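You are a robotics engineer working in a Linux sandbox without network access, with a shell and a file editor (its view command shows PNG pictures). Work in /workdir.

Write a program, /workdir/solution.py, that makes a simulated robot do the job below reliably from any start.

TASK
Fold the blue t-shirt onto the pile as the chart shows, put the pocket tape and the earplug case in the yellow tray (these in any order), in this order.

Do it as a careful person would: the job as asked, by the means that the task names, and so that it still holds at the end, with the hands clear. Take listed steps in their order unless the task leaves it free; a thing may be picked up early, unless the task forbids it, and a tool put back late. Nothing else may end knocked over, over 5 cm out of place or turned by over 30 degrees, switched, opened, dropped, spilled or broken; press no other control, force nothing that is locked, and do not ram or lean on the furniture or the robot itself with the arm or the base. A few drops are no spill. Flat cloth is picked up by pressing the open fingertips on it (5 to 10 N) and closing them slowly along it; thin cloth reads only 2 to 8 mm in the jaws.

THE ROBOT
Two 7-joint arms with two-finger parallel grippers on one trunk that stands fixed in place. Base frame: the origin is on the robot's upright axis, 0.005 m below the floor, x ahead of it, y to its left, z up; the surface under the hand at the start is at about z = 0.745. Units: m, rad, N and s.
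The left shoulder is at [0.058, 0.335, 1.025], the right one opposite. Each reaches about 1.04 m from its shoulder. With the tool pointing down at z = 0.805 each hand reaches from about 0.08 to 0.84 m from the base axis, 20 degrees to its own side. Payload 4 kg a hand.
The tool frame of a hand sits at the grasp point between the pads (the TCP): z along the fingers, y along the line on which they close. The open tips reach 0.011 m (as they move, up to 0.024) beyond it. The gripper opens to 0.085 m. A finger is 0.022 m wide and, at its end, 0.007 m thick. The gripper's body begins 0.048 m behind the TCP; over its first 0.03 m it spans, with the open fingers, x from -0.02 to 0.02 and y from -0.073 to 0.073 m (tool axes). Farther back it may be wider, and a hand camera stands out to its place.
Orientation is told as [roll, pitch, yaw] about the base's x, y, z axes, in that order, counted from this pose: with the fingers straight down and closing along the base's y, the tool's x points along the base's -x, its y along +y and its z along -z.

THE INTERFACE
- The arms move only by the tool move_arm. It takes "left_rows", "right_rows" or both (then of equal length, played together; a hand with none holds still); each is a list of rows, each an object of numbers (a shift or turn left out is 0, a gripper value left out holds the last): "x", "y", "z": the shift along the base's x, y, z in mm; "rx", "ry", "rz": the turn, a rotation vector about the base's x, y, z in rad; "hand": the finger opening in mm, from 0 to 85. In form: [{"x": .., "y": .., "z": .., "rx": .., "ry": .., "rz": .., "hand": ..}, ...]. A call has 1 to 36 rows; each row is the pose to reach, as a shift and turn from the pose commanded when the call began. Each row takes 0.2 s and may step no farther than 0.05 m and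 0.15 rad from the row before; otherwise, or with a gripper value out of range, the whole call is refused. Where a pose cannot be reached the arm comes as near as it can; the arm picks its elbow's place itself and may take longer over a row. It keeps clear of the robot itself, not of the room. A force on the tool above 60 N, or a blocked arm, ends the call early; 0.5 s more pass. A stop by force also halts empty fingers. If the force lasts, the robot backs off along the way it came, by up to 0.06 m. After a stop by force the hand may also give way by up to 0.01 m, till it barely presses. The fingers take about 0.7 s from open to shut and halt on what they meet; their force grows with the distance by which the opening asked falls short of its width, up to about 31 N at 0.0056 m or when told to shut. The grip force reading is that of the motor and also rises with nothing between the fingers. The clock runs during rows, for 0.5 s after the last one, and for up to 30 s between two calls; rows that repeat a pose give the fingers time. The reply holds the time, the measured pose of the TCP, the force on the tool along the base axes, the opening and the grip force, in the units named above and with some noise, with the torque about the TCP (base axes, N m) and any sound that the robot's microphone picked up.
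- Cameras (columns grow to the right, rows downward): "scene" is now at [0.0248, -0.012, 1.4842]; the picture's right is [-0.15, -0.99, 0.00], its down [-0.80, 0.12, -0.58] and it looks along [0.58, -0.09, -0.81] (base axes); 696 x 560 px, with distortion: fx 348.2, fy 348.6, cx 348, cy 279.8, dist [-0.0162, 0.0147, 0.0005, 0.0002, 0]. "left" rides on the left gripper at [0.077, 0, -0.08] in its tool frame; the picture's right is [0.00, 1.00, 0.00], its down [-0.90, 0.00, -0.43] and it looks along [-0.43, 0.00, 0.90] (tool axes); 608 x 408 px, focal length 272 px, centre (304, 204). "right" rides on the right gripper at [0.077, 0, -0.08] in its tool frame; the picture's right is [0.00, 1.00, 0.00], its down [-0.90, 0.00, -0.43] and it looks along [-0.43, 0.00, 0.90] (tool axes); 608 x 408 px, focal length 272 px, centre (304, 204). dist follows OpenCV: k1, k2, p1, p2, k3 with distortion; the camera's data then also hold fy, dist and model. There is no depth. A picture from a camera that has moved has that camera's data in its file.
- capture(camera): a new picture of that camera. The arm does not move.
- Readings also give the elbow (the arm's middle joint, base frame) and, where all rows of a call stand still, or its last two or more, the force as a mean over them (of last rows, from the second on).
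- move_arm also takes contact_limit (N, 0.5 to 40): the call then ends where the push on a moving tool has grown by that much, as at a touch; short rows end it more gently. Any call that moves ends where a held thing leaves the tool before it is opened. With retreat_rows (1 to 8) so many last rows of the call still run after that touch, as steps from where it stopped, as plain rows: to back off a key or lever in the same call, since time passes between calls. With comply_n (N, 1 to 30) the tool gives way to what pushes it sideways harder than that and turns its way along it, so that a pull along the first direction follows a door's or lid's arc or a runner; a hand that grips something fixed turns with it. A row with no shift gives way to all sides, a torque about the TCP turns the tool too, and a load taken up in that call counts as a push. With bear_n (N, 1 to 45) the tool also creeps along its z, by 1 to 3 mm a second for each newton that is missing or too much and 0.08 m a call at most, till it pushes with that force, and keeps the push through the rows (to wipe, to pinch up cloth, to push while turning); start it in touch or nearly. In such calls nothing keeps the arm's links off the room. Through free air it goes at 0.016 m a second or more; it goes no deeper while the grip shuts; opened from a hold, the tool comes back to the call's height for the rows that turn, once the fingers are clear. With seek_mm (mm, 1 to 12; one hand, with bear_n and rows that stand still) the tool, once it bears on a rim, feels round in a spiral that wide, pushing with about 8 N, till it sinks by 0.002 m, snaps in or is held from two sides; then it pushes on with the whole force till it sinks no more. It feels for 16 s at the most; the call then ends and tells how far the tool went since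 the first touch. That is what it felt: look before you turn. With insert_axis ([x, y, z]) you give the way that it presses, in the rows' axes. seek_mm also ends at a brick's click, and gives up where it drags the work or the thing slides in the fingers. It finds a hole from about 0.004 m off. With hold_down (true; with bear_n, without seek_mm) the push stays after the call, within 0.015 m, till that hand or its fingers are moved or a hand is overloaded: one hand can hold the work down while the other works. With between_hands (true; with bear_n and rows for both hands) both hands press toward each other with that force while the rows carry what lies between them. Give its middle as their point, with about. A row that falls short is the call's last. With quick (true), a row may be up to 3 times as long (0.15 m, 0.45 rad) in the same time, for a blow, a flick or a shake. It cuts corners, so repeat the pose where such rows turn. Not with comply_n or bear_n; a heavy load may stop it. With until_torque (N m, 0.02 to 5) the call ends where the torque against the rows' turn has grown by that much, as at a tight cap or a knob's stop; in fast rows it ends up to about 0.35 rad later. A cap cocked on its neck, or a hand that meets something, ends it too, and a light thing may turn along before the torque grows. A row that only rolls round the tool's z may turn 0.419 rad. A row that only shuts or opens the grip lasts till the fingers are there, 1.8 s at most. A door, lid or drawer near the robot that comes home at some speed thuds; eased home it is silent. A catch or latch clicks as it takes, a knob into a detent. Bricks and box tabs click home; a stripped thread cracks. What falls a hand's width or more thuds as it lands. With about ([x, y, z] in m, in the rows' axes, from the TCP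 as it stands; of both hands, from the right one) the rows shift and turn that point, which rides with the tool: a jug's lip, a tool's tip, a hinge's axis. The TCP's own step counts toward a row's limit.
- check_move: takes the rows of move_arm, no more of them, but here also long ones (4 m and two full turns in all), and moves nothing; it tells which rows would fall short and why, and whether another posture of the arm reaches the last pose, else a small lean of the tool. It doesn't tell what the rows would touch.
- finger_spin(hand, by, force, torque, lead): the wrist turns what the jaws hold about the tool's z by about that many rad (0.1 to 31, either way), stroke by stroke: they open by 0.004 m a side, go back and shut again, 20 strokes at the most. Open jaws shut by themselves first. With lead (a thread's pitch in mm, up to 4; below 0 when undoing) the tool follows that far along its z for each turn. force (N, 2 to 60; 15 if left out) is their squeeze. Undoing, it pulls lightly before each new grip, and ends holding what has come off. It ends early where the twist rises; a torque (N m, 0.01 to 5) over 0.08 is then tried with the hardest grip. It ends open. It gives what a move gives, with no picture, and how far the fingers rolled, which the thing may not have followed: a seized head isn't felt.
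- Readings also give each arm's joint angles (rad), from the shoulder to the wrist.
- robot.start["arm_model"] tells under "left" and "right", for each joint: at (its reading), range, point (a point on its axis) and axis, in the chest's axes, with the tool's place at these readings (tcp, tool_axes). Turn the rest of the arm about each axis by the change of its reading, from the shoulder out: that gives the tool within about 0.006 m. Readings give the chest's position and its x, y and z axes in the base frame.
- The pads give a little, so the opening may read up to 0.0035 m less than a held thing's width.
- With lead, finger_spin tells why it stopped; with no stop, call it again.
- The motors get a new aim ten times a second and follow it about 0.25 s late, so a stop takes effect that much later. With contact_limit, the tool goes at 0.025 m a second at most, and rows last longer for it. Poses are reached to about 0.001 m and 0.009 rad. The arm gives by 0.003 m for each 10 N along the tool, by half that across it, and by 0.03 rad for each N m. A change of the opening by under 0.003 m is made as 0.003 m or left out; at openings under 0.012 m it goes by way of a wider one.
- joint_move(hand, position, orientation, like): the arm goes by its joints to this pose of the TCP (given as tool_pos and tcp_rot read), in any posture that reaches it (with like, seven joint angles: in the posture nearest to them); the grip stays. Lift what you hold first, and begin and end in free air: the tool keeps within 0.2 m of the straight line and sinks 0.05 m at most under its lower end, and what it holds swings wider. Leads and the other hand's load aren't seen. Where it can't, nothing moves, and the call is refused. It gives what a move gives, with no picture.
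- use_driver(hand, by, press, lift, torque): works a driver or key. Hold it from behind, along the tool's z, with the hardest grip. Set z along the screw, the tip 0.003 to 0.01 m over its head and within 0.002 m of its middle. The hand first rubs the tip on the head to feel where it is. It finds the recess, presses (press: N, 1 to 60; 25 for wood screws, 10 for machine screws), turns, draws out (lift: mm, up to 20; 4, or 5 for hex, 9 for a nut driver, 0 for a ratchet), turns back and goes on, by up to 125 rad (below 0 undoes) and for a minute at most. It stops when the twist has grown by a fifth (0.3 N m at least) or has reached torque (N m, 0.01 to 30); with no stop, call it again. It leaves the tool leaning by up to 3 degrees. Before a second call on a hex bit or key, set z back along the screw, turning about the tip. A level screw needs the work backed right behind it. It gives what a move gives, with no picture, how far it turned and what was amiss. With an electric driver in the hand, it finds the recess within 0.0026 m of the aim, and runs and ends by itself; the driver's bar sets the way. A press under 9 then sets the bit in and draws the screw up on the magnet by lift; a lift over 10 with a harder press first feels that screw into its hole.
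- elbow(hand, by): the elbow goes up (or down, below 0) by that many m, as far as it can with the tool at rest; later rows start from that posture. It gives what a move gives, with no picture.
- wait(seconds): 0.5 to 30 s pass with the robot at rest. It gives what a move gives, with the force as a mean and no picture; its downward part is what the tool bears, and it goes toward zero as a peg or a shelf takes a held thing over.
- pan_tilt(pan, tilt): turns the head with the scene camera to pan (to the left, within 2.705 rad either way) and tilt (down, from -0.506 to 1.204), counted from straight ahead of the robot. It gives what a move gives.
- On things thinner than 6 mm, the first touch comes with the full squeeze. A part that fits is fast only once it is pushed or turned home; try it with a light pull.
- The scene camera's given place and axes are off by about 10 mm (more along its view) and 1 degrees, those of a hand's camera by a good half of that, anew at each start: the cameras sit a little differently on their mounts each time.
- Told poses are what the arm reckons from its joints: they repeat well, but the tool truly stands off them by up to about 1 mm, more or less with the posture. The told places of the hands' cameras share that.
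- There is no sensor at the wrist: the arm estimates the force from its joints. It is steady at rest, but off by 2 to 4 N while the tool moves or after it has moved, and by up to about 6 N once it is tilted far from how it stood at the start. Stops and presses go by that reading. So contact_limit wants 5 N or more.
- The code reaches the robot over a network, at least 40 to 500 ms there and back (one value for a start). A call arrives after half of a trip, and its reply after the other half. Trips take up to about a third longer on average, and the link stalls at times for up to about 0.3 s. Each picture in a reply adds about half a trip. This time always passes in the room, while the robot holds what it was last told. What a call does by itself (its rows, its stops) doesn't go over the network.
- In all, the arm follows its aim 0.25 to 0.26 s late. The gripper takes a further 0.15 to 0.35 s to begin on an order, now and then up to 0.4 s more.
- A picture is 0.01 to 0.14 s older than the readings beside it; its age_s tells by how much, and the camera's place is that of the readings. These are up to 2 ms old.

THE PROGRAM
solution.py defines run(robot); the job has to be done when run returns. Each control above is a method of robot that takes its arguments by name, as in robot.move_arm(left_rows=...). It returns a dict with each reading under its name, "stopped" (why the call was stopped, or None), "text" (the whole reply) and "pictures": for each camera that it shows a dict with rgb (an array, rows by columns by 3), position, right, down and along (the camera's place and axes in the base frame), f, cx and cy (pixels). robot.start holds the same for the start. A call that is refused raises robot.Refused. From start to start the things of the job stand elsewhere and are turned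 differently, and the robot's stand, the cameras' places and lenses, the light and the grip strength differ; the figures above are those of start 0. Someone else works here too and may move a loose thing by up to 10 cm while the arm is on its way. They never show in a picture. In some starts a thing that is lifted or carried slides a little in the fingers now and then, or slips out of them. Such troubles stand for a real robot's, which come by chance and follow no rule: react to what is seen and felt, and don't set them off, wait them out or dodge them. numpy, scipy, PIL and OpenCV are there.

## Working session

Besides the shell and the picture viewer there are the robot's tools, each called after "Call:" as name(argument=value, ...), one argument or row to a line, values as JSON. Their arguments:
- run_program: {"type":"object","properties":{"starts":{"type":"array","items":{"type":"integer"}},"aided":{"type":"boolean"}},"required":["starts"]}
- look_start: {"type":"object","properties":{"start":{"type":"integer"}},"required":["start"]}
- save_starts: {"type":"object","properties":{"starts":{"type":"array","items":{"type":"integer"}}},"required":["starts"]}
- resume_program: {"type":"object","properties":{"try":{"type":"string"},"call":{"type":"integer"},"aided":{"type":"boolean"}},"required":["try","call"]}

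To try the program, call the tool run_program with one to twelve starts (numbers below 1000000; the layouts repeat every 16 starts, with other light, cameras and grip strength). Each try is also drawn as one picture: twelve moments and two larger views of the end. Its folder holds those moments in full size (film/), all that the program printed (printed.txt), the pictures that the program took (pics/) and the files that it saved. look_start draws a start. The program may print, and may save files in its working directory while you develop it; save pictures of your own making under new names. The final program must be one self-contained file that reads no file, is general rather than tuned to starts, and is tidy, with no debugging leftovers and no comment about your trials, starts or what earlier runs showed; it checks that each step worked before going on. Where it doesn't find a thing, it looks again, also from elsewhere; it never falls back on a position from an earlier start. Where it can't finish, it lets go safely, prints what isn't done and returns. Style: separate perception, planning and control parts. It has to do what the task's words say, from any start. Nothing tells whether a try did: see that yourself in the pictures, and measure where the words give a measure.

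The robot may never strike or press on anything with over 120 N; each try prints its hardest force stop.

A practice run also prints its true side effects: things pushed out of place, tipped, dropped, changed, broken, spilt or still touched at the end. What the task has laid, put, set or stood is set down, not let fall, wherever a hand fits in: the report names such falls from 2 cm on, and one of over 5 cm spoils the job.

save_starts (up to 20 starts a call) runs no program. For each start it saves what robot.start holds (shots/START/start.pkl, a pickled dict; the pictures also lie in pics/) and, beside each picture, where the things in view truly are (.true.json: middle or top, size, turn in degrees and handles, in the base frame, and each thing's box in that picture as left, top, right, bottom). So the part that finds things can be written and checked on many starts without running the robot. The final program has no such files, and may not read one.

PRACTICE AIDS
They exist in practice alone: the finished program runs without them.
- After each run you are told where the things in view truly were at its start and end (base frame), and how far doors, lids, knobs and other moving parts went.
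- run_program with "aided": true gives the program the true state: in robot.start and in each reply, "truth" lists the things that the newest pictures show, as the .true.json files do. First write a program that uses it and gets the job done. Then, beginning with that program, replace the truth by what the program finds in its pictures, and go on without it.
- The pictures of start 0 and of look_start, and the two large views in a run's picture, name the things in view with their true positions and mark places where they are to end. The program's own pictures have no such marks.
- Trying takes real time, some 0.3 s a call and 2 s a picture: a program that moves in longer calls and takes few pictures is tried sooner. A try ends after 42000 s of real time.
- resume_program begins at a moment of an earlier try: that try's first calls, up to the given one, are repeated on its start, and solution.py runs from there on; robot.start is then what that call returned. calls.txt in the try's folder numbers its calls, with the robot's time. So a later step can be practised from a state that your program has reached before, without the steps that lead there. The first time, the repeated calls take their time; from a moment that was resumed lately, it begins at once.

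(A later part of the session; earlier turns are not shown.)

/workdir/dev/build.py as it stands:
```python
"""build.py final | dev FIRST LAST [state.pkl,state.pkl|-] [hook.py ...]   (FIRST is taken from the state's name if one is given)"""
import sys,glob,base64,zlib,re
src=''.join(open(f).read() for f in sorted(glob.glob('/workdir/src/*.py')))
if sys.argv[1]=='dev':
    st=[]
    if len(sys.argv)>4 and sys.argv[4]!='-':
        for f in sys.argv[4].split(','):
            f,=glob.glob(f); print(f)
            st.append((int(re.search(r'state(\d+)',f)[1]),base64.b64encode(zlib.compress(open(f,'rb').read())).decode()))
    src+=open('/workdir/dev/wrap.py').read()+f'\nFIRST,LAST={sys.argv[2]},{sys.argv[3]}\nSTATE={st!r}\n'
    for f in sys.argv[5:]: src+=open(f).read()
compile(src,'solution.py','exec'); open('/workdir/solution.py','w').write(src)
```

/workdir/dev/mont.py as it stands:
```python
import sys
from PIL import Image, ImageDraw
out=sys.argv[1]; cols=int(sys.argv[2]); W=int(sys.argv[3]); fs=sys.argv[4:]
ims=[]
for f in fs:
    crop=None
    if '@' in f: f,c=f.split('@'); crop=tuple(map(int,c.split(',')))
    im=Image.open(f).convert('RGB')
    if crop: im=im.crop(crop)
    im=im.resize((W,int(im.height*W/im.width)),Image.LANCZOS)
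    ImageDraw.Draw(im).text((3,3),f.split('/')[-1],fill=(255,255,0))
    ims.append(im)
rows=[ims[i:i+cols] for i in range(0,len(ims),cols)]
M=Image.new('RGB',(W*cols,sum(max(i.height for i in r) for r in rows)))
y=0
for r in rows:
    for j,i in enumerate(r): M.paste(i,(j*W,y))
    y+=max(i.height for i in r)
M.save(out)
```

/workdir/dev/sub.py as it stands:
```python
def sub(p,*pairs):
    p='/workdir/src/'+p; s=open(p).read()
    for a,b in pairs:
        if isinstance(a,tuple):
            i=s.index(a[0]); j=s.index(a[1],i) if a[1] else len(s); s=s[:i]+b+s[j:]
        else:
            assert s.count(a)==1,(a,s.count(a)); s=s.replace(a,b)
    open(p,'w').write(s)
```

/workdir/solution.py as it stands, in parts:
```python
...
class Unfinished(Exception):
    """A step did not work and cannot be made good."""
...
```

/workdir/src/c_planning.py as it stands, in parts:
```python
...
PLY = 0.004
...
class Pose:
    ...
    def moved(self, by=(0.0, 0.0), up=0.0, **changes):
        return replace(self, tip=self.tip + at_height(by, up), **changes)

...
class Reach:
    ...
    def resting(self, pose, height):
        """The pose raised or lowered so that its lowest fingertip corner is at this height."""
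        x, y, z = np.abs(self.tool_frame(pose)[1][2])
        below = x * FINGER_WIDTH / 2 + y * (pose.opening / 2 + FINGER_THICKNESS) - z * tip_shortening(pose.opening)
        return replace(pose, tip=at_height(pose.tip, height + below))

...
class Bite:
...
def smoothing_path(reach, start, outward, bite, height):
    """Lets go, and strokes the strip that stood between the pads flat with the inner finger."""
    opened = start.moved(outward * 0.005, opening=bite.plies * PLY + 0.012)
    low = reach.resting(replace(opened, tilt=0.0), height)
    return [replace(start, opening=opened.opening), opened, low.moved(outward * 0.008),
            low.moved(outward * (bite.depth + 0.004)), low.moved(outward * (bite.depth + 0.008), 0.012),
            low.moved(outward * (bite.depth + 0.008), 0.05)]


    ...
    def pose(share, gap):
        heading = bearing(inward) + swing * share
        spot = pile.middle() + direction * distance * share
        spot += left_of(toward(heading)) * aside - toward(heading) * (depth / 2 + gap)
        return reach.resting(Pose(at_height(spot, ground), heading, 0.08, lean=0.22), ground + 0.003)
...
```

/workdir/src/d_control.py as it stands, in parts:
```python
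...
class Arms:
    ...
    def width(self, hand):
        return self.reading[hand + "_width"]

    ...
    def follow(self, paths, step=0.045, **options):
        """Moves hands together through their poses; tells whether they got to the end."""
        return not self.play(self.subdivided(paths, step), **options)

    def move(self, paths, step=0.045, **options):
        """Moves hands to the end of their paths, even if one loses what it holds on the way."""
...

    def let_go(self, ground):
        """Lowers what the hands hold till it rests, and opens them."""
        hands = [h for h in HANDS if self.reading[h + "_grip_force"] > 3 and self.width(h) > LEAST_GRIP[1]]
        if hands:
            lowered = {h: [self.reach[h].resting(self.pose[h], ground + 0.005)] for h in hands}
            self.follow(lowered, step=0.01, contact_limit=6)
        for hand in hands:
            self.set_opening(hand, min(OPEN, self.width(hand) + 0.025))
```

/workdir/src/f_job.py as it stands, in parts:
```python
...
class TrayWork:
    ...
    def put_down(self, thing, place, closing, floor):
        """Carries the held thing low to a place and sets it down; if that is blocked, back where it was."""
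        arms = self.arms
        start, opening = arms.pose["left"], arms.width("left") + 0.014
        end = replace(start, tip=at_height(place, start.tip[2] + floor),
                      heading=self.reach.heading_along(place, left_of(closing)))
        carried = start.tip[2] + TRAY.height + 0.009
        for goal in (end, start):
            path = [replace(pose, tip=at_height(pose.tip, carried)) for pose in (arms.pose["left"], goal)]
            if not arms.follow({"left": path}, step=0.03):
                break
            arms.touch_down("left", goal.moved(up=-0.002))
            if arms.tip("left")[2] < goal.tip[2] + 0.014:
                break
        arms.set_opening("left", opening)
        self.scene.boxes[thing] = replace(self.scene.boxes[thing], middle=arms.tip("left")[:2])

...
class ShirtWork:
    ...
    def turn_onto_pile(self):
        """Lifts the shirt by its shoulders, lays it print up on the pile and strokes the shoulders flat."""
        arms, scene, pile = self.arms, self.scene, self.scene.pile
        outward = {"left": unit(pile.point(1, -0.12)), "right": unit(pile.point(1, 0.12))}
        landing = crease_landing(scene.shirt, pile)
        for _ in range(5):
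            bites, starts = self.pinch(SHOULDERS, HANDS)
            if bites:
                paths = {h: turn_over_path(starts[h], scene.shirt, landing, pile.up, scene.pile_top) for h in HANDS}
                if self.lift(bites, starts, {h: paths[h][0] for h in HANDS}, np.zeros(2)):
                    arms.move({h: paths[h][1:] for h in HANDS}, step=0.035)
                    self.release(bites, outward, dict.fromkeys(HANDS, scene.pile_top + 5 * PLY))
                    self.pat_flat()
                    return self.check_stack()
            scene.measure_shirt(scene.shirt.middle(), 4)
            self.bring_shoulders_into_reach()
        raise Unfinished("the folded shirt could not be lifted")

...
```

Call:
resume_program(
  try="030_start75",
  call=180,
  aided=true,
)

```text
start 75: the program ran to its end; ended at 379 s after 17 calls; force stops 0; side effects: ww tray was pushed out of place; ww pile was pushed out of place; picture: runs/041_start75/film.png
truly, at the start (base frame, m): blue t-shirt middle [0.726, -0.307, 0.738], its own corners (two of the hem, then the upper outer ends) [[0.956, -0.686, 0.737], [0.459, -0.662, 0.737], [0.373, -0.107, 0.737], [1.097, -0.143, 0.737]], the middle of its top edge [0.742, 0.006, 0.737], 100% lying open; pocket tape middle [0.385, 0.092, 0.748], turned -77.0 degrees; yellow tray top [0.552, 0.127, 0.739], turned -93.0 degrees; earplug case middle [0.43, 0.203, 0.745], turned 146.0 degrees; yellow tray middle [0.552, 0.127, 0.75], turned -93.0 degrees
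truly, at the end (base frame, m): blue t-shirt middle [0.501, -0.379, 0.787], its own corners (two of the hem, then the upper outer ends) [[0.645, -0.352, 0.783], [0.576, -0.467, 0.785], [0.556, -0.315, 0.797], [0.529, -0.462, 0.792]], the middle of its top edge [0.686, -0.414, 0.776], 28% lying open; pocket tape middle [0.721, 0.237, 0.748], turned -93.0 degrees; yellow tray top [0.871, 0.241, 0.739], turned -93.0 degrees; earplug case middle [0.724, 0.294, 0.745], turned 87.0 degrees; folded t-shirt middle [0.523, -0.381, 0.765], turned -102.0 degrees; folded t-shirt middle [0.536, -0.394, 0.745], turned -104.0 degrees
left [ 0.628 -0.292  0.799] 1.4061458724673965 -0.32528514436521516 -0.250389454129615 0.0083 20.8 [0.3, -0.8, 3.7]
right [ 0.584 -0.477  0.797] 1.6284326954012998 -0.003996800409599821 0.04000031966090278 0.0093 19.3 [1.0, -0.4, 4.3]
top 0.7725 up -13.225833788070412
land neck [0.572, -0.387, 0.812] own [[0.619, -0.344, 0.813], [0.576, -0.469, 0.779], [0.557, -0.315, 0.796], [0.53, -0.463, 0.79]] corners [[0.374, -0.217, 0.803], [0.326, -0.486, 0.782], [0.605, -0.522, 0.801], [0.64, -0.259, 0.781]] top 0.839
row 40 neck [0.686, -0.414, 0.776] own [[0.645, -0.352, 0.783], [0.576, -0.467, 0.785], [0.556, -0.315, 0.797], [0.529, -0.462, 0.792]] corners [[0.373, -0.217, 0.803], [0.326, -0.486, 0.782], [0.65, -0.516, 0.799], [0.695, -0.288, 0.778]] top 0.813
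end neck [0.686, -0.414, 0.776] own [[0.645, -0.352, 0.783], [0.576, -0.467, 0.785], [0.556, -0.315, 0.797], [0.529, -0.462, 0.792]] corners [[0.373, -0.217, 0.803], [0.326, -0.486, 0.782], [0.65, -0.516, 0.799], [0.695, -0.288, 0.778]] top 0.813
```

```bash
cd /workdir && ls runs/040_start75/*.jpg; python3 dev/mont.py /tmp/a.png 3 608 runs/040_start75/v00[234]*.jpg $(for r in 039 040 041; do ls runs/${r}_start75/*_h1_right.jpg | head -1; done) $(for r in 039 040 041; do ls runs/${r}_start75/*_h1_right.jpg | head -2 | tail -1; done)
```

```text
runs/040_start75/v002_r_left.jpg
runs/040_start75/v003_r_right.jpg
runs/040_start75/v004_r_scene.jpg
runs/040_start75/v006_r_left.jpg
runs/040_start75/v007_r_right.jpg
runs/040_start75/v011_h1_right.jpg
runs/040_start75/v013_h1_right.jpg
runs/040_start75/v015_h1_right.jpg
runs/040_start75/v017_h1_right.jpg
```

View /tmp/a.png

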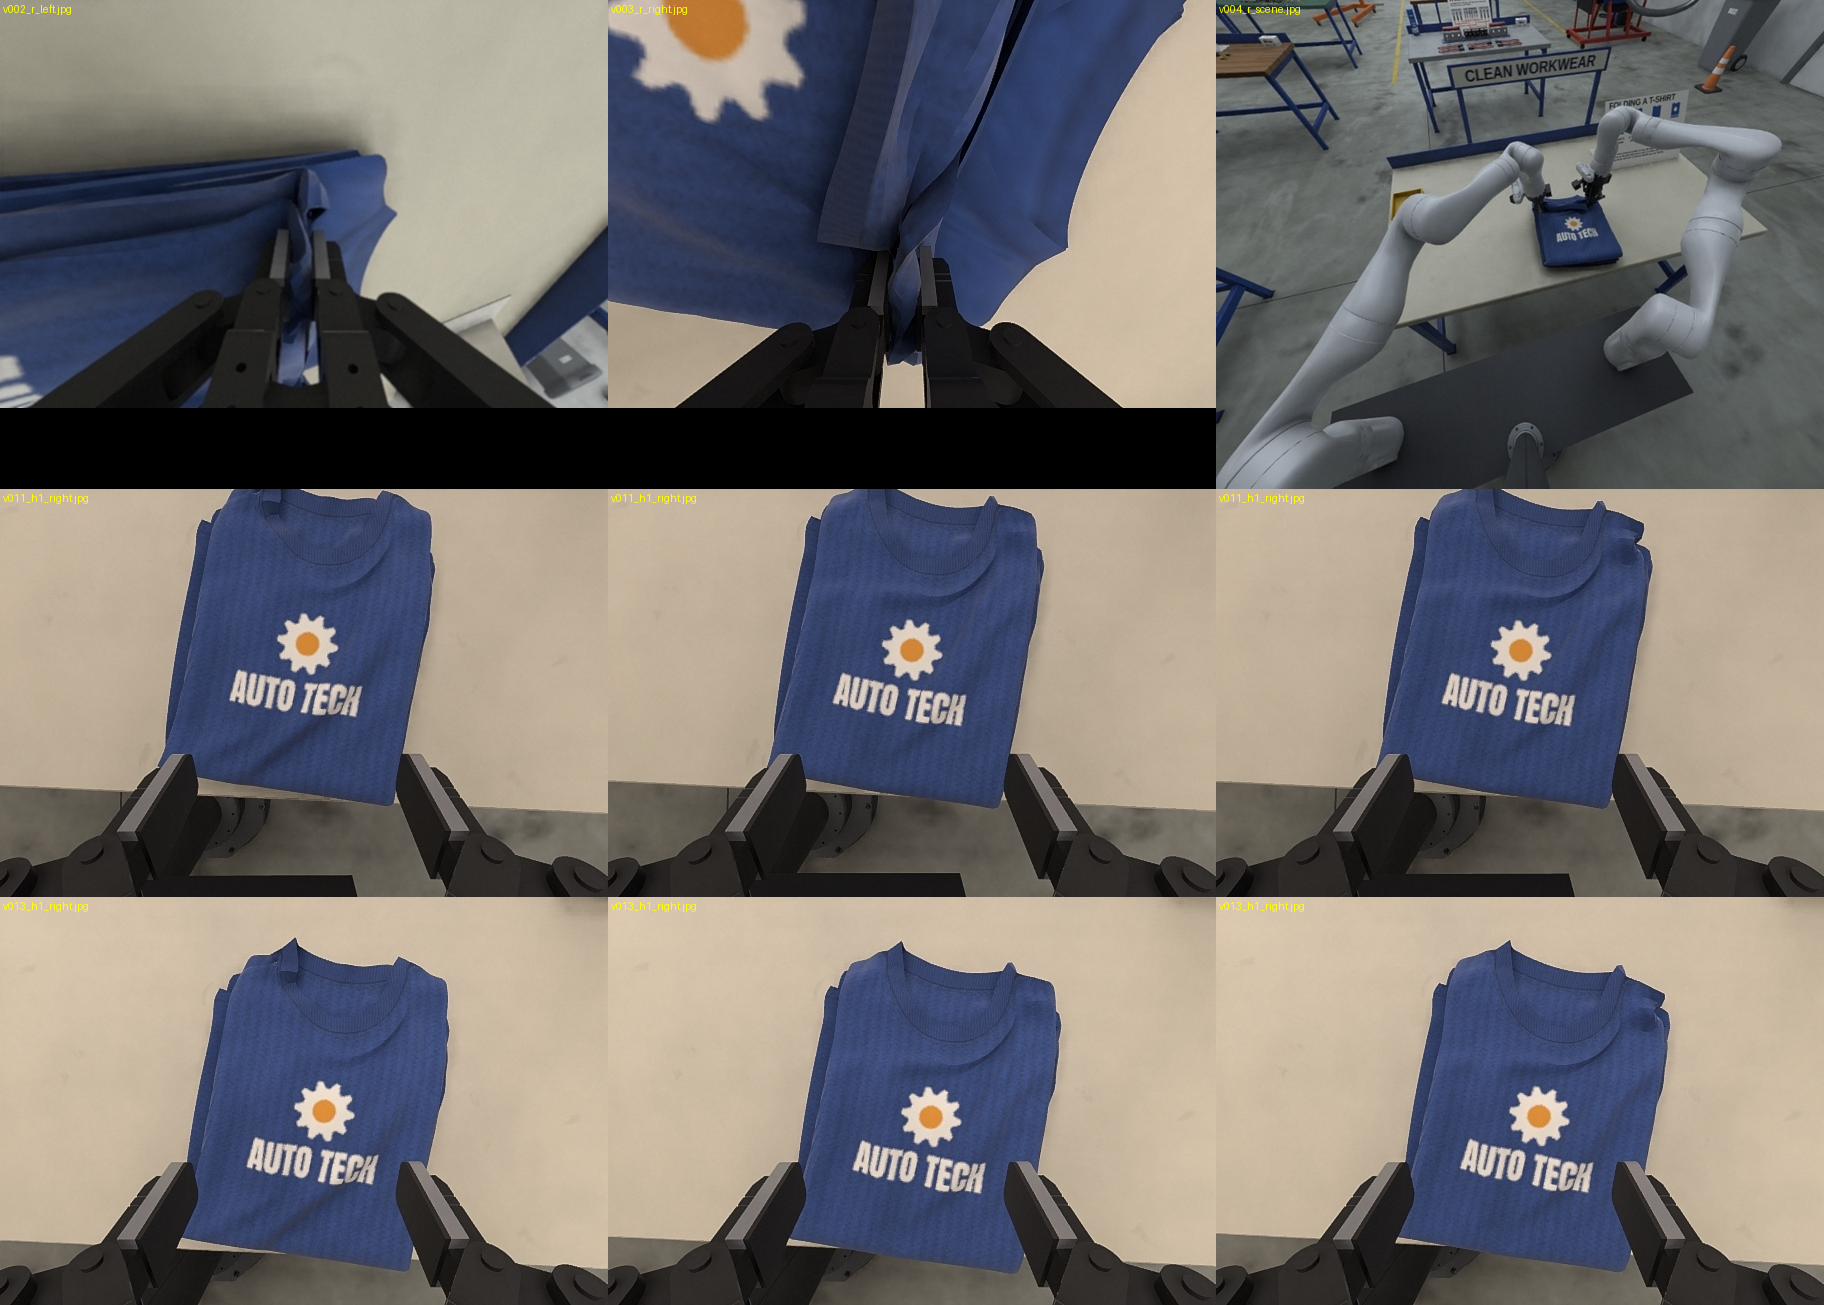

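```bash
cd /workdir && cat > /tmp/e.py <<'E'
exec(open('/workdir/dev/sub.py').read())
sub('c_planning.py',
 ('''    """Lets go, and strokes the strip that stood between the pads flat with the inner finger."""
    opened = start.moved(outward * 0.005, opening=bite.plies * PLY + 0.012)
    low = reach.resting(replace(opened, tilt=0.0), height)
    return [replace(start, opening=opened.opening), opened, low.moved(outward * 0.008),
            low.moved(outward * (bite.depth + 0.004)), low.moved(outward * (bite.depth + 0.008), 0.012),
            low.moved(outward * (bite.depth + 0.008), 0.05)]
''','''    """Strokes the strip that stands between the opened pads flat with the inner finger."""
    begun = start.moved(outward * 0.005)
    low = reach.resting(replace(begun, tilt=0.0), height)
    return [begun, low.moved(outward * 0.008), low.moved(outward * (bite.depth + 0.004)),
            low.moved(outward * (bite.depth + 0.008), 0.012), low.moved(outward * (bite.depth + 0.008), 0.05)]
'''))
sub('d_control.py',
 ('''    def let_go(self, ground):''','''    def open_hands(self, openings):
        """Opens the fingers and waits till they are there."""
        for _ in range(3):
            self.follow({hand: [replace(self.pose[hand], opening=gap)] * 2 for hand, gap in openings.items()})
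            if all(self.width(hand) > gap - 0.004 for hand, gap in openings.items()):
                return
        raise Unfinished("the fingers do not open")

    def let_go(self, ground):'''))
sub('f_job.py',
 ('''        arms = self.arms
        arms.move({h: smoothing_path(''','''        arms = self.arms
        arms.open_hands({h: bite.plies * PLY + 0.012 for h, bite in bites.items()})
        arms.move({h: smoothing_path('''),
 ('scene.pile_top + 5 * PLY','scene.pile_top + 7 * PLY'))
E
python3 /tmp/e.py && python3 dev/build.py final && awk 'length>121' solution.py | wc -l; grep -n "set_opening" solution.py
```

```text
0
1005:    def set_opening(self, hand, opening):
1023:            self.set_opening(hand, min(OPEN, self.width(hand) + 0.025))
1226:                arms.set_opening("left", size - 0.012)
1229:                arms.set_opening("left", grip.opening)
1246:        arms.set_opening("left", opening)
1261:            arms.set_opening("left", 0.0)
1269:            arms.set_opening("left", grip.opening)
```

Call:
run_program(
  starts=[76,77,78,79,80,81,82,83,84,85,86,87],
)

```text
start 76: the program ran to its end; ended at 518 s after 250 calls; force stops 0; side effects: none; picture: runs/042_start76/film.png
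truly, at the start (base frame, m): blue t-shirt middle [0.762, -0.294, 0.734], its own corners (two of the hem, then the upper outer ends) [[0.992, -0.673, 0.734], [0.495, -0.649, 0.734], [0.41, -0.094, 0.733], [1.133, -0.13, 0.733]], the middle of its top edge [0.778, 0.019, 0.734], 100% lying open; pocket tape middle [0.456, 0.038, 0.745], turned -86.0 degrees; yellow tray top [0.589, 0.14, 0.736], turned -93.0 degrees; earplug case middle [0.491, 0.26, 0.742], turned -162.0 degrees; yellow tray middle [0.589, 0.14, 0.747], turned -93.0 degrees
truly, at the end (base frame, m): blue t-shirt middle [0.57, -0.844, 0.783], its own corners (two of the hem, then the upper outer ends) [[0.688, -0.779, 0.788], [0.701, -0.904, 0.784], [0.58, -0.764, 0.789], [0.625, -0.903, 0.795]], the middle of its top edge [0.738, -0.805, 0.785], 26% lying open; pocket tape middle [0.562, 0.142, 0.749], turned -5.0 degrees; yellow tray top [0.592, 0.141, 0.736], turned -93.0 degrees; earplug case middle [0.627, 0.139, 0.746], turned 177.0 degrees

start 77: the program ran to its end; ended at 621 s after 264 calls; force stops 0; side effects: none; picture: runs/042_start77/film.png
truly, at the start (base frame, m): blue t-shirt middle [0.714, -0.199, 0.752], its own corners (two of the hem, then the upper outer ends) [[0.962, -0.567, 0.752], [0.465, -0.566, 0.752], [0.352, -0.016, 0.751], [1.076, -0.017, 0.751]], the middle of its top edge [0.714, 0.114, 0.751], 100% lying open; pocket tape middle [0.372, 0.381, 0.763], turned -125.0 degrees; yellow tray top [0.519, 0.226, 0.754], turned -90.0 degrees; earplug case middle [0.449, 0.094, 0.76], turned 162.0 degrees; yellow tray middle [0.519, 0.226, 0.765], turned -90.0 degrees
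truly, at the end (base frame, m): blue t-shirt middle [0.543, -0.773, 0.8], its own corners (two of the hem, then the upper outer ends) [[0.698, -0.746, 0.799], [0.62, -0.9, 0.801], [0.568, -0.716, 0.809], [0.568, -0.83, 0.803]], the middle of its top edge [0.721, -0.818, 0.791], 29% lying open; pocket tape middle [0.489, 0.226, 0.767], turned -180.0 degrees; yellow tray top [0.524, 0.226, 0.754], turned -90.0 degrees; earplug case middle [0.56, 0.227, 0.764], turned -180.0 degrees; folded t-shirt middle [0.566, -0.763, 0.779], turned -105.0 degrees; folded t-shirt middle [0.578, -0.767, 0.759], turned -107.0 degrees

start 78: the program ran to its end; ended at 555 s after 255 calls; force stops 0; side effects: none; picture: runs/042_start78/film.png
truly, at the start (base frame, m): blue t-shirt middle [0.776, -0.238, 0.738], its own corners (two of the hem, then the upper outer ends) [[1.011, -0.614, 0.738], [0.513, -0.596, 0.738], [0.421, -0.042, 0.737], [1.144, -0.069, 0.737]], the middle of its top edge [0.787, 0.075, 0.738], 100% lying open; pocket tape middle [0.438, 0.088, 0.749], turned -77.0 degrees; yellow tray top [0.596, 0.194, 0.74], turned -92.0 degrees; earplug case middle [0.429, 0.166, 0.746], turned -120.0 degrees; yellow tray middle [0.596, 0.194, 0.751], turned -92.0 degrees
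truly, at the end (base frame, m): blue t-shirt middle [0.547, -0.788, 0.786], its own corners (two of the hem, then the upper outer ends) [[0.687, -0.726, 0.783], [0.68, -0.834, 0.784], [0.577, -0.71, 0.79], [0.593, -0.859, 0.784]], the middle of its top edge [0.727, -0.783, 0.777], 28% lying open; pocket tape middle [0.566, 0.194, 0.753], turned -2.0 degrees; yellow tray top [0.597, 0.194, 0.74], turned -92.0 degrees; earplug case middle [0.632, 0.193, 0.75], turned 178.0 degrees; folded t-shirt middle [0.571, -0.79, 0.765], turned -89.0 degrees

start 79: the program ran to its end; ended at 537 s after 266 calls; force stops 0; side effects: none; picture: runs/042_start79/film.png
truly, at the start (base frame, m): blue t-shirt middle [0.719, -0.238, 0.74], its own corners (two of the hem, then the upper outer ends) [[0.982, -0.596, 0.74], [0.485, -0.615, 0.74], [0.351, -0.07, 0.739], [1.074, -0.042, 0.739]], the middle of its top edge [0.707, 0.075, 0.74], 100% lying open; pocket tape middle [0.35, 0.121, 0.751], turned -78.0 degrees; yellow tray top [0.508, 0.179, 0.742], turned -88.0 degrees; earplug case middle [0.445, 0.286, 0.748], turned 16.0 degrees; yellow tray middle [0.508, 0.179, 0.753], turned -88.0 degrees
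truly, at the end (base frame, m): blue t-shirt middle [0.601, -0.835, 0.789], its own corners (two of the hem, then the upper outer ends) [[0.72, -0.729, 0.795], [0.731, -0.887, 0.789], [0.575, -0.779, 0.796], [0.667, -0.879, 0.791]], the middle of its top edge [0.738, -0.754, 0.784], 27% lying open; pocket tape middle [0.48, 0.177, 0.755], turned 4.0 degrees; yellow tray top [0.509, 0.178, 0.742], turned -88.0 degrees; earplug case middle [0.547, 0.179, 0.752], turned 2.0 degrees

start 80: the program ran to its end; ended at 544 s after 266 calls; force stops 0; side effects: none; picture: runs/042_start80/film.png
truly, at the start (base frame, m): blue t-shirt middle [0.732, -0.196, 0.745], its own corners (two of the hem, then the upper outer ends) [[0.981, -0.563, 0.745], [0.484, -0.563, 0.745], [0.37, -0.014, 0.744], [1.094, -0.013, 0.744]], the middle of its top edge [0.732, 0.118, 0.745], 100% lying open; pocket tape middle [0.387, 0.184, 0.756], turned -173.0 degrees; yellow tray top [0.537, 0.229, 0.747], turned -90.0 degrees; earplug case middle [0.394, 0.355, 0.753], turned 70.0 degrees; yellow tray middle [0.537, 0.229, 0.758], turned -90.0 degrees
truly, at the end (base frame, m): blue t-shirt middle [0.554, -0.758, 0.793], its own corners (two of the hem, then the upper outer ends) [[0.693, -0.696, 0.791], [0.662, -0.845, 0.797], [0.571, -0.683, 0.797], [0.598, -0.822, 0.794]], the middle of its top edge [0.727, -0.729, 0.784], 28% lying open; pocket tape middle [0.501, 0.229, 0.76], turned 180.0 degrees; yellow tray top [0.537, 0.229, 0.747], turned -90.0 degrees; earplug case middle [0.571, 0.23, 0.757], turned 0.0 degrees; folded t-shirt middle [0.57, -0.74, 0.772], turned -85.0 degrees; folded t-shirt middle [0.586, -0.738, 0.752], turned -87.0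 degrees

start 81: the program ran to its end; ended at 519 s after 252 calls; force stops 0; side effects: none; picture: runs/042_start81/film.png
truly, at the start (base frame, m): blue t-shirt middle [0.723, -0.247, 0.74], its own corners (two of the hem, then the upper outer ends) [[0.937, -0.636, 0.739], [0.442, -0.59, 0.739], [0.379, -0.033, 0.739], [1.1, -0.099, 0.739]], the middle of its top edge [0.751, 0.065, 0.739], 100% lying open; pocket tape middle [0.423, 0.203, 0.751], turned -82.0 degrees; yellow tray top [0.567, 0.193, 0.742], turned -95.0 degrees; earplug case middle [0.41, 0.288, 0.748], turned -131.0 degrees; yellow tray middle [0.567, 0.193, 0.753], turned -95.0 degrees
truly, at the end (base frame, m): blue t-shirt middle [0.511, -0.778, 0.788], its own corners (two of the hem, then the upper outer ends) [[0.662, -0.757, 0.79], [0.586, -0.89, 0.79], [0.564, -0.711, 0.801], [0.532, -0.865, 0.786]], the middle of its top edge [0.687, -0.807, 0.778], 27% lying open; pocket tape middle [0.535, 0.195, 0.755], turned -5.0 degrees; yellow tray top [0.567, 0.193, 0.742], turned -95.0 degrees; earplug case middle [0.602, 0.189, 0.752], turned 175.0 degrees; folded t-shirt middle [0.538, -0.779, 0.767], turned -101.0 degrees; folded t-shirt middle [0.552, -0.793, 0.747], turned -103.0 degrees

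start 82: the program ran to its end; ended at 649 s after 273 calls; force stops 0; side effects: none; picture: runs/042_start82/film.png
truly, at the start (base frame, m): blue t-shirt middle [0.692, -0.173, 0.743], its own corners (two of the hem, then the upper outer ends) [[0.978, -0.513, 0.743], [0.483, -0.565, 0.743], [0.313, -0.03, 0.742], [1.033, 0.045, 0.742]], the middle of its top edge [0.659, 0.138, 0.743], 100% lying open; pocket tape middle [0.325, 0.132, 0.754], turned -55.0 degrees; yellow tray top [0.454, 0.229, 0.745], turned -84.0 degrees; earplug case middle [0.308, 0.324, 0.751], turned -105.0 degrees; yellow tray middle [0.454, 0.229, 0.756], turned -84.0 degrees
truly, at the end (base frame, m): blue t-shirt middle [0.575, -0.756, 0.791], its own corners (two of the hem, then the upper outer ends) [[0.685, -0.668, 0.797], [0.706, -0.843, 0.793], [0.573, -0.693, 0.803], [0.625, -0.801, 0.79]], the middle of its top edge [0.743, -0.711, 0.794], 28% lying open; pocket tape middle [0.429, 0.224, 0.758], turned 6.0 degrees; yellow tray top [0.455, 0.227, 0.745], turned -84.0 degrees; earplug case middle [0.493, 0.23, 0.755], turned -174.0 degrees; folded t-shirt middle [0.592, -0.734, 0.77], turned -79.0 degrees; folded t-shirt middle [0.608, -0.729, 0.75], turned -80.0 degrees; yellow tray middle [0.455, 0.227, 0.756], turned -84.0 degrees

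start 83: the program ran to its end; ended at 597 s after 266 calls; force stops 0; side effects: none; picture: runs/042_start83/film.png
truly, at the start (base frame, m): blue t-shirt middle [0.739, -0.256, 0.745], its own corners (two of the hem, then the upper outer ends) [[0.998, -0.617, 0.745], [0.5, -0.63, 0.745], [0.373, -0.084, 0.744], [1.096, -0.065, 0.744]], the middle of its top edge [0.731, 0.057, 0.744], 100% lying open; pocket tape middle [0.382, 0.166, 0.756], turned -97.0 degrees; yellow tray top [0.533, 0.163, 0.747], turned -88.0 degrees; earplug case middle [0.39, 0.321, 0.753], turned 120.0 degrees; yellow tray middle [0.533, 0.163, 0.758], turned -88.0 degrees
truly, at the end (base frame, m): blue t-shirt middle [0.554, -0.85, 0.793], its own corners (two of the hem, then the upper outer ends) [[0.681, -0.791, 0.792], [0.694, -0.868, 0.791], [0.574, -0.769, 0.795], [0.629, -0.923, 0.791]], the middle of its top edge [0.731, -0.814, 0.784], 27% lying open; pocket tape middle [0.503, 0.164, 0.76], turned 2.0 degrees; yellow tray top [0.533, 0.163, 0.747], turned -88.0 degrees; earplug case middle [0.569, 0.165, 0.757], turned 1.0 degrees

start 84: the program ran to its end; ended at 566 s after 258 calls; force stops 0; side effects: none; picture: runs/042_start84/film.png
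truly, at the start (base frame, m): blue t-shirt middle [0.759, -0.153, 0.75], its own corners (two of the hem, then the upper outer ends) [[1.018, -0.513, 0.749], [0.521, -0.527, 0.749], [0.392, 0.019, 0.749], [1.116, 0.04, 0.749]], the middle of its top edge [0.75, 0.16, 0.749], 100% lying open; pocket tape middle [0.455, 0.119, 0.761], turned -89.0 degrees; yellow tray top [0.552, 0.266, 0.752], turned -88.0 degrees; earplug case middle [0.497, 0.417, 0.758], turned -22.0 degrees; yellow tray middle [0.552, 0.266, 0.763], turned -88.0 degrees
truly, at the end (base frame, m): blue t-shirt middle [0.573, -0.714, 0.798], its own corners (two of the hem, then the upper outer ends) [[0.713, -0.646, 0.796], [0.678, -0.833, 0.806], [0.585, -0.643, 0.804], [0.623, -0.778, 0.802]], the middle of its top edge [0.755, -0.697, 0.788], 28% lying open; pocket tape middle [0.522, 0.263, 0.765], turned 3.0 degrees; yellow tray top [0.552, 0.265, 0.752], turned -88.0 degrees; earplug case middle [0.589, 0.267, 0.762], turned 2.0 degrees; folded t-shirt middle [0.596, -0.703, 0.777], turned -88.0 degrees; folded t-shirt middle [0.614, -0.705, 0.757], turned -89.0 degrees; yellow tray middle [0.552, 0.265, 0.763], turned -88.0 degrees

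start 85: the program ran to its end; ended at 554 s after 270 calls; force stops 0; side effects: none; picture: runs/042_start85/film.png
truly, at the start (base frame, m): blue t-shirt middle [0.683, -0.281, 0.741], its own corners (two of the hem, then the upper outer ends) [[0.932, -0.647, 0.741], [0.435, -0.649, 0.741], [0.32, -0.1, 0.741], [1.044, -0.097, 0.741]], the middle of its top edge [0.682, 0.032, 0.741], 100% lying open; pocket tape middle [0.359, 0.125, 0.752], turned -89.0 degrees; yellow tray top [0.486, 0.143, 0.743], turned -90.0 degrees; earplug case middle [0.395, 0.287, 0.749], turned -93.0 degrees; yellow tray middle [0.486, 0.143, 0.754], turned -90.0 degrees
truly, at the end (base frame, m): blue t-shirt middle [0.475, -0.847, 0.79], its own corners (two of the hem, then the upper outer ends) [[0.605, -0.792, 0.79], [0.595, -0.891, 0.788], [0.484, -0.776, 0.794], [0.527, -0.907, 0.797]], the middle of its top edge [0.652, -0.825, 0.785], 28% lying open; pocket tape middle [0.457, 0.144, 0.756], turned 0.0 degrees; yellow tray top [0.486, 0.144, 0.743], turned -90.0 degrees; earplug case middle [0.524, 0.145, 0.753], turned 0.0 degrees; folded t-shirt middle [0.498, -0.841, 0.769], turned -81.0 degrees

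start 86: the program ran to its end; ended at 541 s after 256 calls; force stops 0; side effects: none; picture: runs/042_start86/film.png
truly, at the start (base frame, m): blue t-shirt middle [0.732, -0.152, 0.737], its own corners (two of the hem, then the upper outer ends) [[0.99, -0.514, 0.737], [0.492, -0.526, 0.737], [0.366, 0.021, 0.737], [1.09, 0.039, 0.737]], the middle of its top edge [0.725, 0.161, 0.737], 100% lying open; pocket tape middle [0.396, 0.403, 0.748], turned 95.0 degrees; yellow tray top [0.527, 0.268, 0.739], turned -89.0 degrees; earplug case middle [0.382, 0.235, 0.745], turned -47.0 degrees; yellow tray middle [0.527, 0.268, 0.75], turned -89.0 degrees
truly, at the end (base frame, m): blue t-shirt middle [0.552, -0.737, 0.786], its own corners (two of the hem, then the upper outer ends) [[0.688, -0.684, 0.791], [0.659, -0.829, 0.787], [0.565, -0.671, 0.799], [0.6, -0.803, 0.791]], the middle of its top edge [0.73, -0.721, 0.781], 27% lying open; pocket tape middle [0.498, 0.263, 0.752], turned 4.0 degrees; yellow tray top [0.527, 0.266, 0.739], turned -87.0 degrees; earplug case middle [0.565, 0.267, 0.749], turned 3.0 degrees; folded t-shirt middle [0.573, -0.732, 0.765], turned -88.0 degrees; folded t-shirt middle [0.591, -0.735, 0.744], turned -90.0 degrees; yellow tray middle [0.527, 0.266, 0.75], turned -87.0 degrees

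start 87: the program ran to its end; ended at 515 s after 257 calls; force stops 0; side effects: none; picture: runs/042_start87/film.png
truly, at the start (base frame, m): blue t-shirt middle [0.683, -0.25, 0.743], its own corners (two of the hem, then the upper outer ends) [[0.912, -0.63, 0.742], [0.415, -0.604, 0.742], [0.331, -0.049, 0.742], [1.054, -0.087, 0.742]], the middle of its top edge [0.699, 0.063, 0.742], 100% lying open; pocket tape middle [0.365, 0.161, 0.753], turned 124.0 degrees; yellow tray top [0.51, 0.185, 0.744], turned -93.0 degrees; earplug case middle [0.355, 0.285, 0.75], turned 135.0 degrees; yellow tray middle [0.51, 0.185, 0.755], turned -93.0 degrees
truly, at the end (base frame, m): blue t-shirt middle [0.464, -0.832, 0.79], its own corners (two of the hem, then the upper outer ends) [[0.598, -0.753, 0.789], [0.604, -0.852, 0.788], [0.476, -0.754, 0.794], [0.527, -0.894, 0.789]], the middle of its top edge [0.645, -0.812, 0.781], 29% lying open; pocket tape middle [0.478, 0.187, 0.757], turned 176.0 degrees; yellow tray top [0.511, 0.185, 0.744], turned -93.0 degrees; earplug case middle [0.548, 0.184, 0.754], turned -4.0 degrees; folded t-shirt middle [0.484, -0.819, 0.77], turned -84.0 degrees; folded t-shirt middle [0.501, -0.812, 0.749], turned -85.0 degrees
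```

```bash
cd /workdir; cp solution.py old/solution_042.py; cp -r src old/src_v9; python3 dev/final.py 042
```

```text
042_start76 pile 0.353 0.271 stack 0.350 0.280 end 0.349 0.279 grow [-6 10 10 -2] print [2 7] home 15 mm 8 deg 
042_start77 pile 0.353 0.271 stack 0.357 0.287 end 0.357 0.287 grow [ 1  4 16 -6] print [ 6 27] home 7 mm 3 deg 
042_start78 pile 0.353 0.270 stack 0.353 0.281 end 0.353 0.281 grow [-3  7 -2  7] print [4 0] home 8 mm -2 deg 
042_start79 pile 0.351 0.269 stack 0.346 0.281 end 0.345 0.284 grow [-7  0 11 -5] print [-2 14] home 10 mm 2 deg 
042_start80 pile 0.352 0.269 stack 0.355 0.282 end 0.355 0.284 grow [ 4 -2 14 -5] print [12 21] home 8 mm 3 deg 
042_start81 pile 0.352 0.271 stack 0.355 0.270 end 0.354 0.271 grow [-7  9 -2 -5] print [-4  2] home 9 mm 1 deg 
042_start82 pile 0.354 0.271 stack 0.358 0.288 end 0.357 0.289 grow [-1  6 22 -4] print [ 9 26] home 13 mm 5 deg 
042_start83 pile 0.351 0.270 stack 0.359 0.273 end 0.359 0.273 grow [-7 14 -1  2] print [-2 -3] home 9 mm 3 deg 
042_start84 pile 0.351 0.270 stack 0.365 0.283 end 0.365 0.284 grow [-1  9 12  2] print [ 6 11] home 15 mm 5 deg 
042_start85 pile 0.350 0.268 stack 0.358 0.280 end 0.359 0.280 grow [1 5 1 3] print [8 3] home 1 mm -1 deg 
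042_start86 pile 0.351 0.269 stack 0.357 0.280 end 0.356 0.281 grow [-2  5  3  0] print [6 6] home 2 mm 0 deg 
042_start87 pile 0.351 0.269 stack 0.362 0.286 end 0.362 0.286 grow [ 2  4 11 -2] print [ 5 14] home 7 mm 2 deg 
```

View /tmp/a.png

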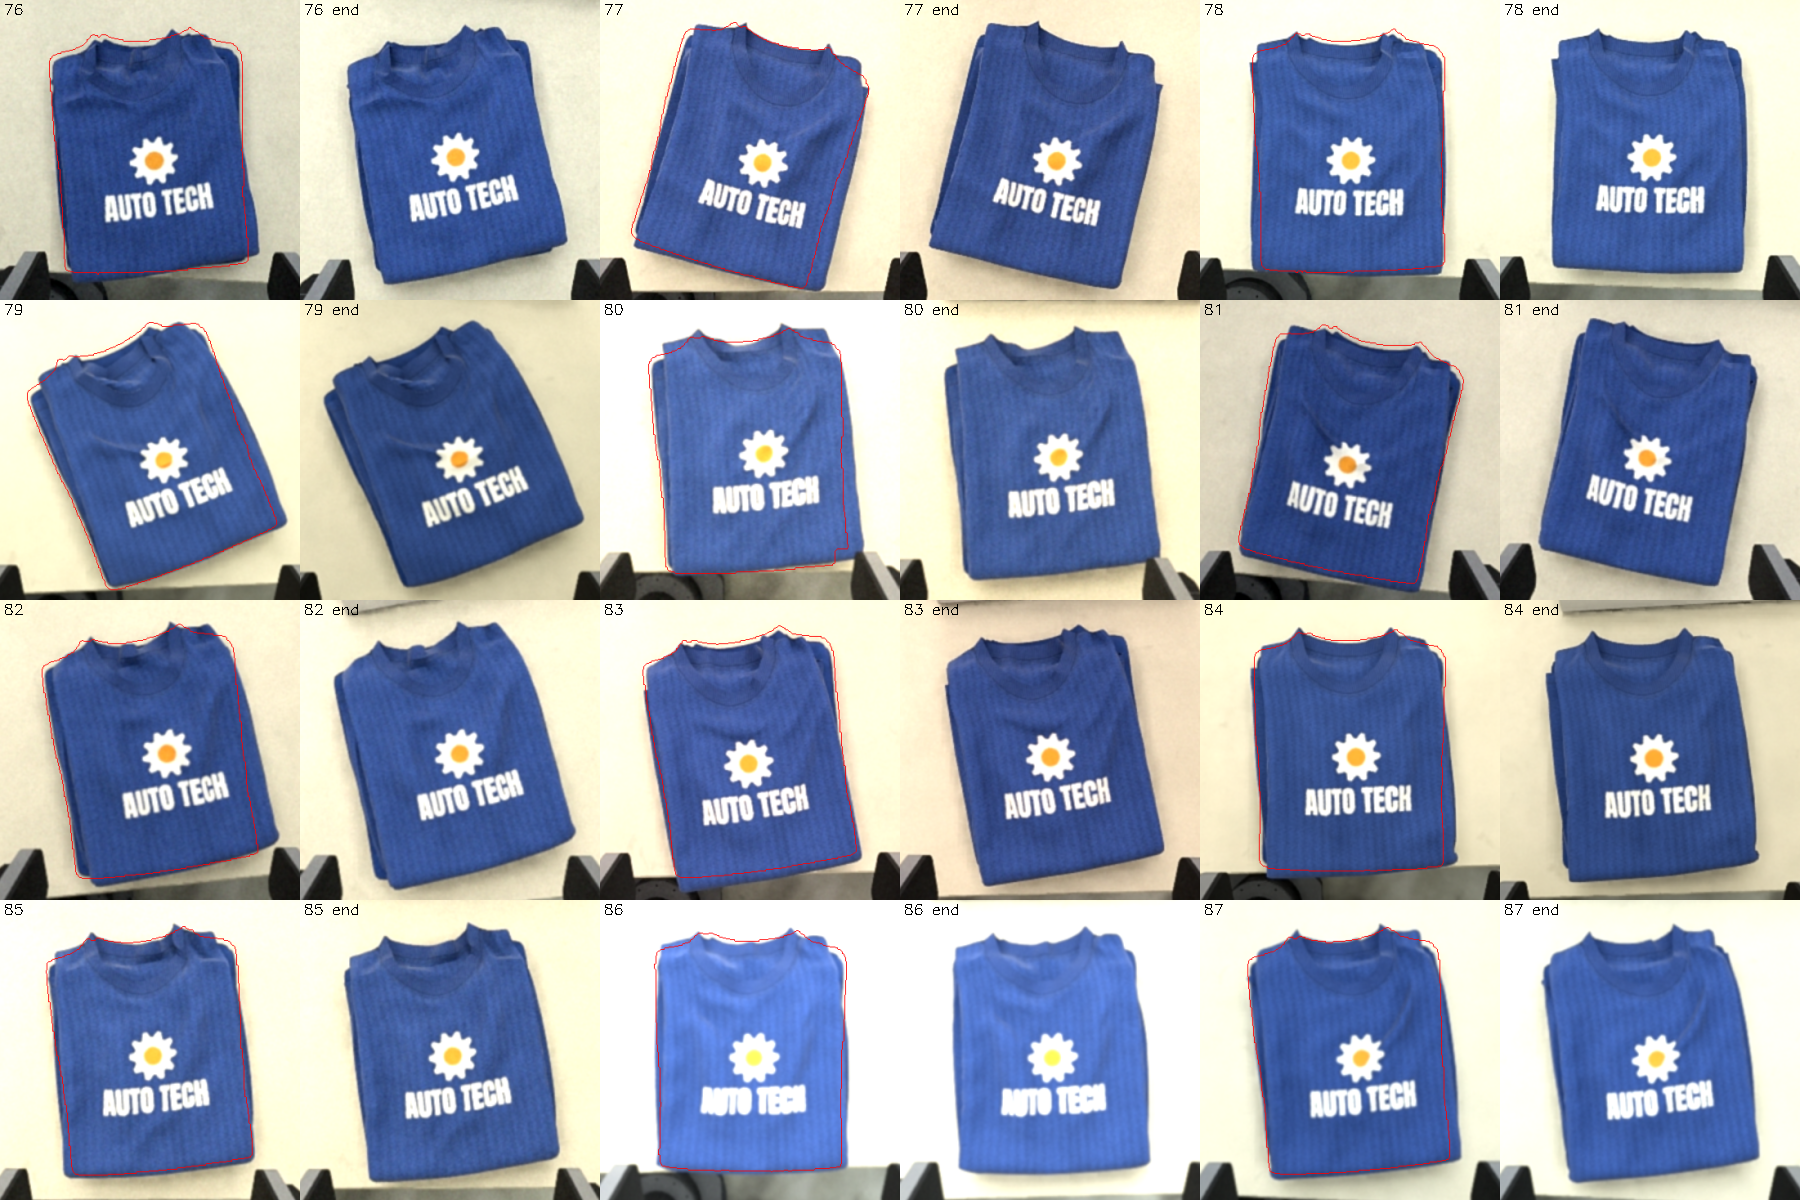

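```bash
cd /workdir && python3 dev/final.py 030; cat dev/stack.py; ls runs | cut -c1-3 | uniq -c | tr '\n' ' '; cat dev/lib.py
```

```text
030_start64 pile 0.353 0.271 stack 0.362 0.289 end 0.362 0.290 grow [4 3 6 3] print [13  1] home 8 mm 1 deg 
030_start65 pile 0.353 0.271 stack 0.367 0.276 end 0.367 0.277 grow [11 -3  6 -6] print [24  7] home 7 mm 2 deg 
030_start66 pile 0.349 0.269 stack 0.355 0.277 end 0.355 0.277 grow [-6 12  9 -5] print [0 3] home 12 mm 3 deg 
030_start67 pile 0.354 0.271 stack 0.367 0.285 end 0.366 0.285 grow [6 3 8 1] print [14 10] home 10 mm 3 deg 
030_start68 pile 0.351 0.269 stack 0.357 0.274 end 0.357 0.274 grow [ 4  1 -5  4] print [15 -4] home 12 mm -2 deg 
030_start69 pile 0.352 0.270 stack 0.371 0.279 end 0.370 0.280 grow [17 -2 12 -6] print [21 13] home 13 mm 3 deg 
030_start70 pile 0.350 0.270 stack 0.363 0.274 end 0.361 0.274 grow [ 1 10  0 -3] print [ 5 -2] home 6 mm 3 deg 
030_start71 pile 0.352 0.272 stack 0.358 0.279 end 0.357 0.280 grow [-5  9  2 -1] print [ 3 -3] home 7 mm 2 deg 
030_start72 pile 0.350 0.269 stack 0.359 0.272 end 0.360 0.272 grow [-3  6 -4  5] print [11 -9] home 6 mm -1 deg 
030_start73 pile 0.352 0.270 stack 0.360 0.285 end 0.359 0.286 grow [-6 11 10 -3] print [-1  6] home 8 mm 3 deg 
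030_start74 pile 0.352 0.270 stack 0.359 0.283 end 0.360 0.284 grow [ 8 -4 11 -6] print [17 11] home 7 mm 2 deg 
030_start75 pile 0.351 0.270 stack 0.403 0.287 end 0.406 0.287 grow [52 -4  5  6] print [98 18] home 6 mm 1 deg Not done: folding the shirt onto the pile: the shirt does not lie square on the pile.
"""stack.py RUNPREFIX...: the shirt on the pile with the bare pile's outline (red), true corners (yellow), height map"""
exec(open('/workdir/dev/lib.py').read())
import ast
def sq(p,r=0.002): return np.array(p[:2])+np.array([[r,r],[r,-r],[-r,-r],[-r,r]])
ims=[]
for d in sorted(sum((glob.glob(f'/workdir/runs/{a}*') for a in sys.argv[1:]),[])):
    run=d.split('/')[-1]
    if not glob.glob(d+'/state7_*'): continue
    j=state(run,7); s=j.scene; pile=state(run,6).scene.pile
    log=open(d+'/log.txt').read().split('=== STEP 6')[1].split('=== STEP 7')[0]
    L=[(pile.outline,(255,0,0))]
    m=re.search(r'true blue t-shirt (.*)',log)
    if m:
        t=ast.literal_eval(m[1]); L+=[(sq(p),(255,255,0)) for p in t['corners']+[t['neck']]]+[(sq(p),(0,255,0)) for p in t['own_corners']]
        loc=lambda p:np.round((np.array(p)[...,:2]-pile.middle())@np.column_stack([pile.up,pile.right])*1e3).astype(int).tolist()
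        print(run,'pile %.3f %.3f stack %.3f %.3f'%(pile.length,pile.width,s.pile.length,s.pile.width),'corners',loc(t['corners']),'hem',loc(t['own_corners'][:2]),'neck',loc(t['neck']),'top',round((t['top_z']-s.pile_top)*1e3),'true pile',[loc(ast.literal_eval(x)['centre']) for x in re.findall(r'true folded t-shirtTrue (.*)',log)])
    f=sorted(glob.glob(d+f'/v*_s6_right.jpg'))[-1]; v=view(run,int(f.split('/v')[-1][:3]),j); v.rgb=np.clip((v.rgb-15)*1.8,0,255)
    sc=scans(run,j)
    ims+=[topview(v,s.pile_top+0.012,pile.middle(),0.22,0.0012,L)]+[x[1] for x in sc[:1]]
save([cv2.resize(i,(260,260),interpolation=cv2.INTER_AREA) for i in ims] if len(ims)>12 else ims,6 if len(ims)>12 else 4)
      1 002       1 003       4 004       4 005       2 007       4 008       1 009       3 010       3 011       1 012       1 013       1 014       1 015       1 016       1 017       6 018       1 019       1 020       1 021      12 022      12 023      12 024      12 025      12 026      12 027      12 028      12 029      12 030       1 031       1 032       1 033       1 034       1 035       1 036       1 037       1 038       1 039       1 040       1 041      12 042 import sys,glob,types,pickle,json,os,re
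from PIL import Image
_m=types.ModuleType('sol'); sys.modules['sol']=_m
exec(''.join(open(f).read() for f in sorted(glob.glob('/workdir/src/*.py'))),_m.__dict__)
exec('class Job: pass',_m.__dict__)
globals().update({k:v for k,v in _m.__dict__.items() if not k.startswith('__')})
np.set_printoptions(precision=3,suppress=True,linewidth=170)
def state(run,i=None):
    fs=sorted(glob.glob(f'/workdir/runs/{run}/state{i or "*"}_*.pkl'),key=lambda f:int(re.search(r'state(\d+)',f)[1]))
    return pickle.load(open(fs[-1],'rb'))
def view(run,n,job):
    f=glob.glob(f'/workdir/runs/{run}/v{n:03d}_*.jpg')[0]; p=pickle.load(open(f'/workdir/runs/{run}/v{n:03d}.pkl','rb'))
    p['rgb']=np.array(Image.open(f)); return View(p,job.arms.mount.get(f[:-4].split('_')[-1]))
def topview(v,z,mid,r,cell=0.001,lines=()):
    s=np.arange(r,-r,-cell); g=at_height(np.stack(np.meshgrid(s,s,indexing='ij'),-1)+mid,z)
    im=v.colours(g)[0].astype(np.uint8).copy()
    for pts,col in lines: cv2.polylines(im,[np.round(((mid+r-pts)/cell)[:,::-1]).astype(np.int32)],True,col,1)
    return im
def save(ims,cols,f='/tmp/a.png'):
    while len(ims)%cols: ims.append(ims[0]*0)
    Image.fromarray(np.vstack([np.hstack(ims[i:i+cols]) for i in range(0,len(ims),cols)])).save(f)
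def sweep(views,mid,z0,r=0.22,cell=0.0012,lo=-0.01,hi=0.065,dz=0.0015,win=15):
    s=np.arange(r,-r,-cell); xy=np.stack(np.meshgrid(s,s,indexing='ij'),-1)+mid
    zs=np.arange(lo,hi,dz); costs=[]
    for z in zs:
        g=at_height(xy,z0+z); L=[];W=[]
        for v in views:
            c,seen=v.colours(g); l=np.log(c.sum(-1)+20); L.append(np.clip(l-cv2.GaussianBlur(l,(0,0),4),-0.06,0.06)); W.append(seen.astype(np.float32))
        L=np.array(L);W=np.array(W); n=W.sum(0); m=(L*W).sum(0)/np.maximum(n,1)
        costs.append(cv2.GaussianBlur((((L-m)**2)*W).sum(0)+1e-5,(0,0),win/2.5)/cv2.GaussianBlur((L*L*W).sum(0)*np.maximum(n-1,0)/np.maximum(n,1)+1e-5,(0,0),win/2.5))
    H=zs[np.argmin(costs,0)]
    rgb=views[0].colours(np.dstack([xy,z0+H]))[0]
    return H,rgb,np.min(costs,0)
def heat(H,rgb,txt=''):
    im=cv2.applyColorMap(np.clip(H/0.05*255,0,255).astype(np.uint8),cv2.COLORMAP_TURBO)[...,::-1].copy()
    blue=is_blue(*np.moveaxis(rgb,-1,0)); im[~blue]=0
    inner=ndimage.binary_erosion(ndimage.binary_fill_holes(blue),iterations=6)
    cv2.putText(im,txt+' med %.0f p99 %.0f'%(np.median(H[inner])*1e3,np.percentile(H[inner],99)*1e3),(3,15),0,0.5,(255,255,255))
    return im
def scans(run,job):
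    out=[]
    for m in re.finditer(r'SCAN (\d+) \[\s*(\S+)\s+(\S+?)\s*\] (\S+)',open(f'/workdir/runs/{run}/log.txt').read()):
        vs=[view(run,int(f.split('/v')[-1][:3]),job) for f in sorted(glob.glob(f'/workdir/runs/{run}/v*_h{m[1]}_*.jpg'))]
        mid=vec(float(m[2]),float(m[3])); H,rgb,c=sweep(vs,mid,float(m[4])); out.append((topview(vs[0],float(m[4])+0.02,mid,0.22,0.0012),heat(H,rgb,run[4:]+' '+m[1])))
    return out
```

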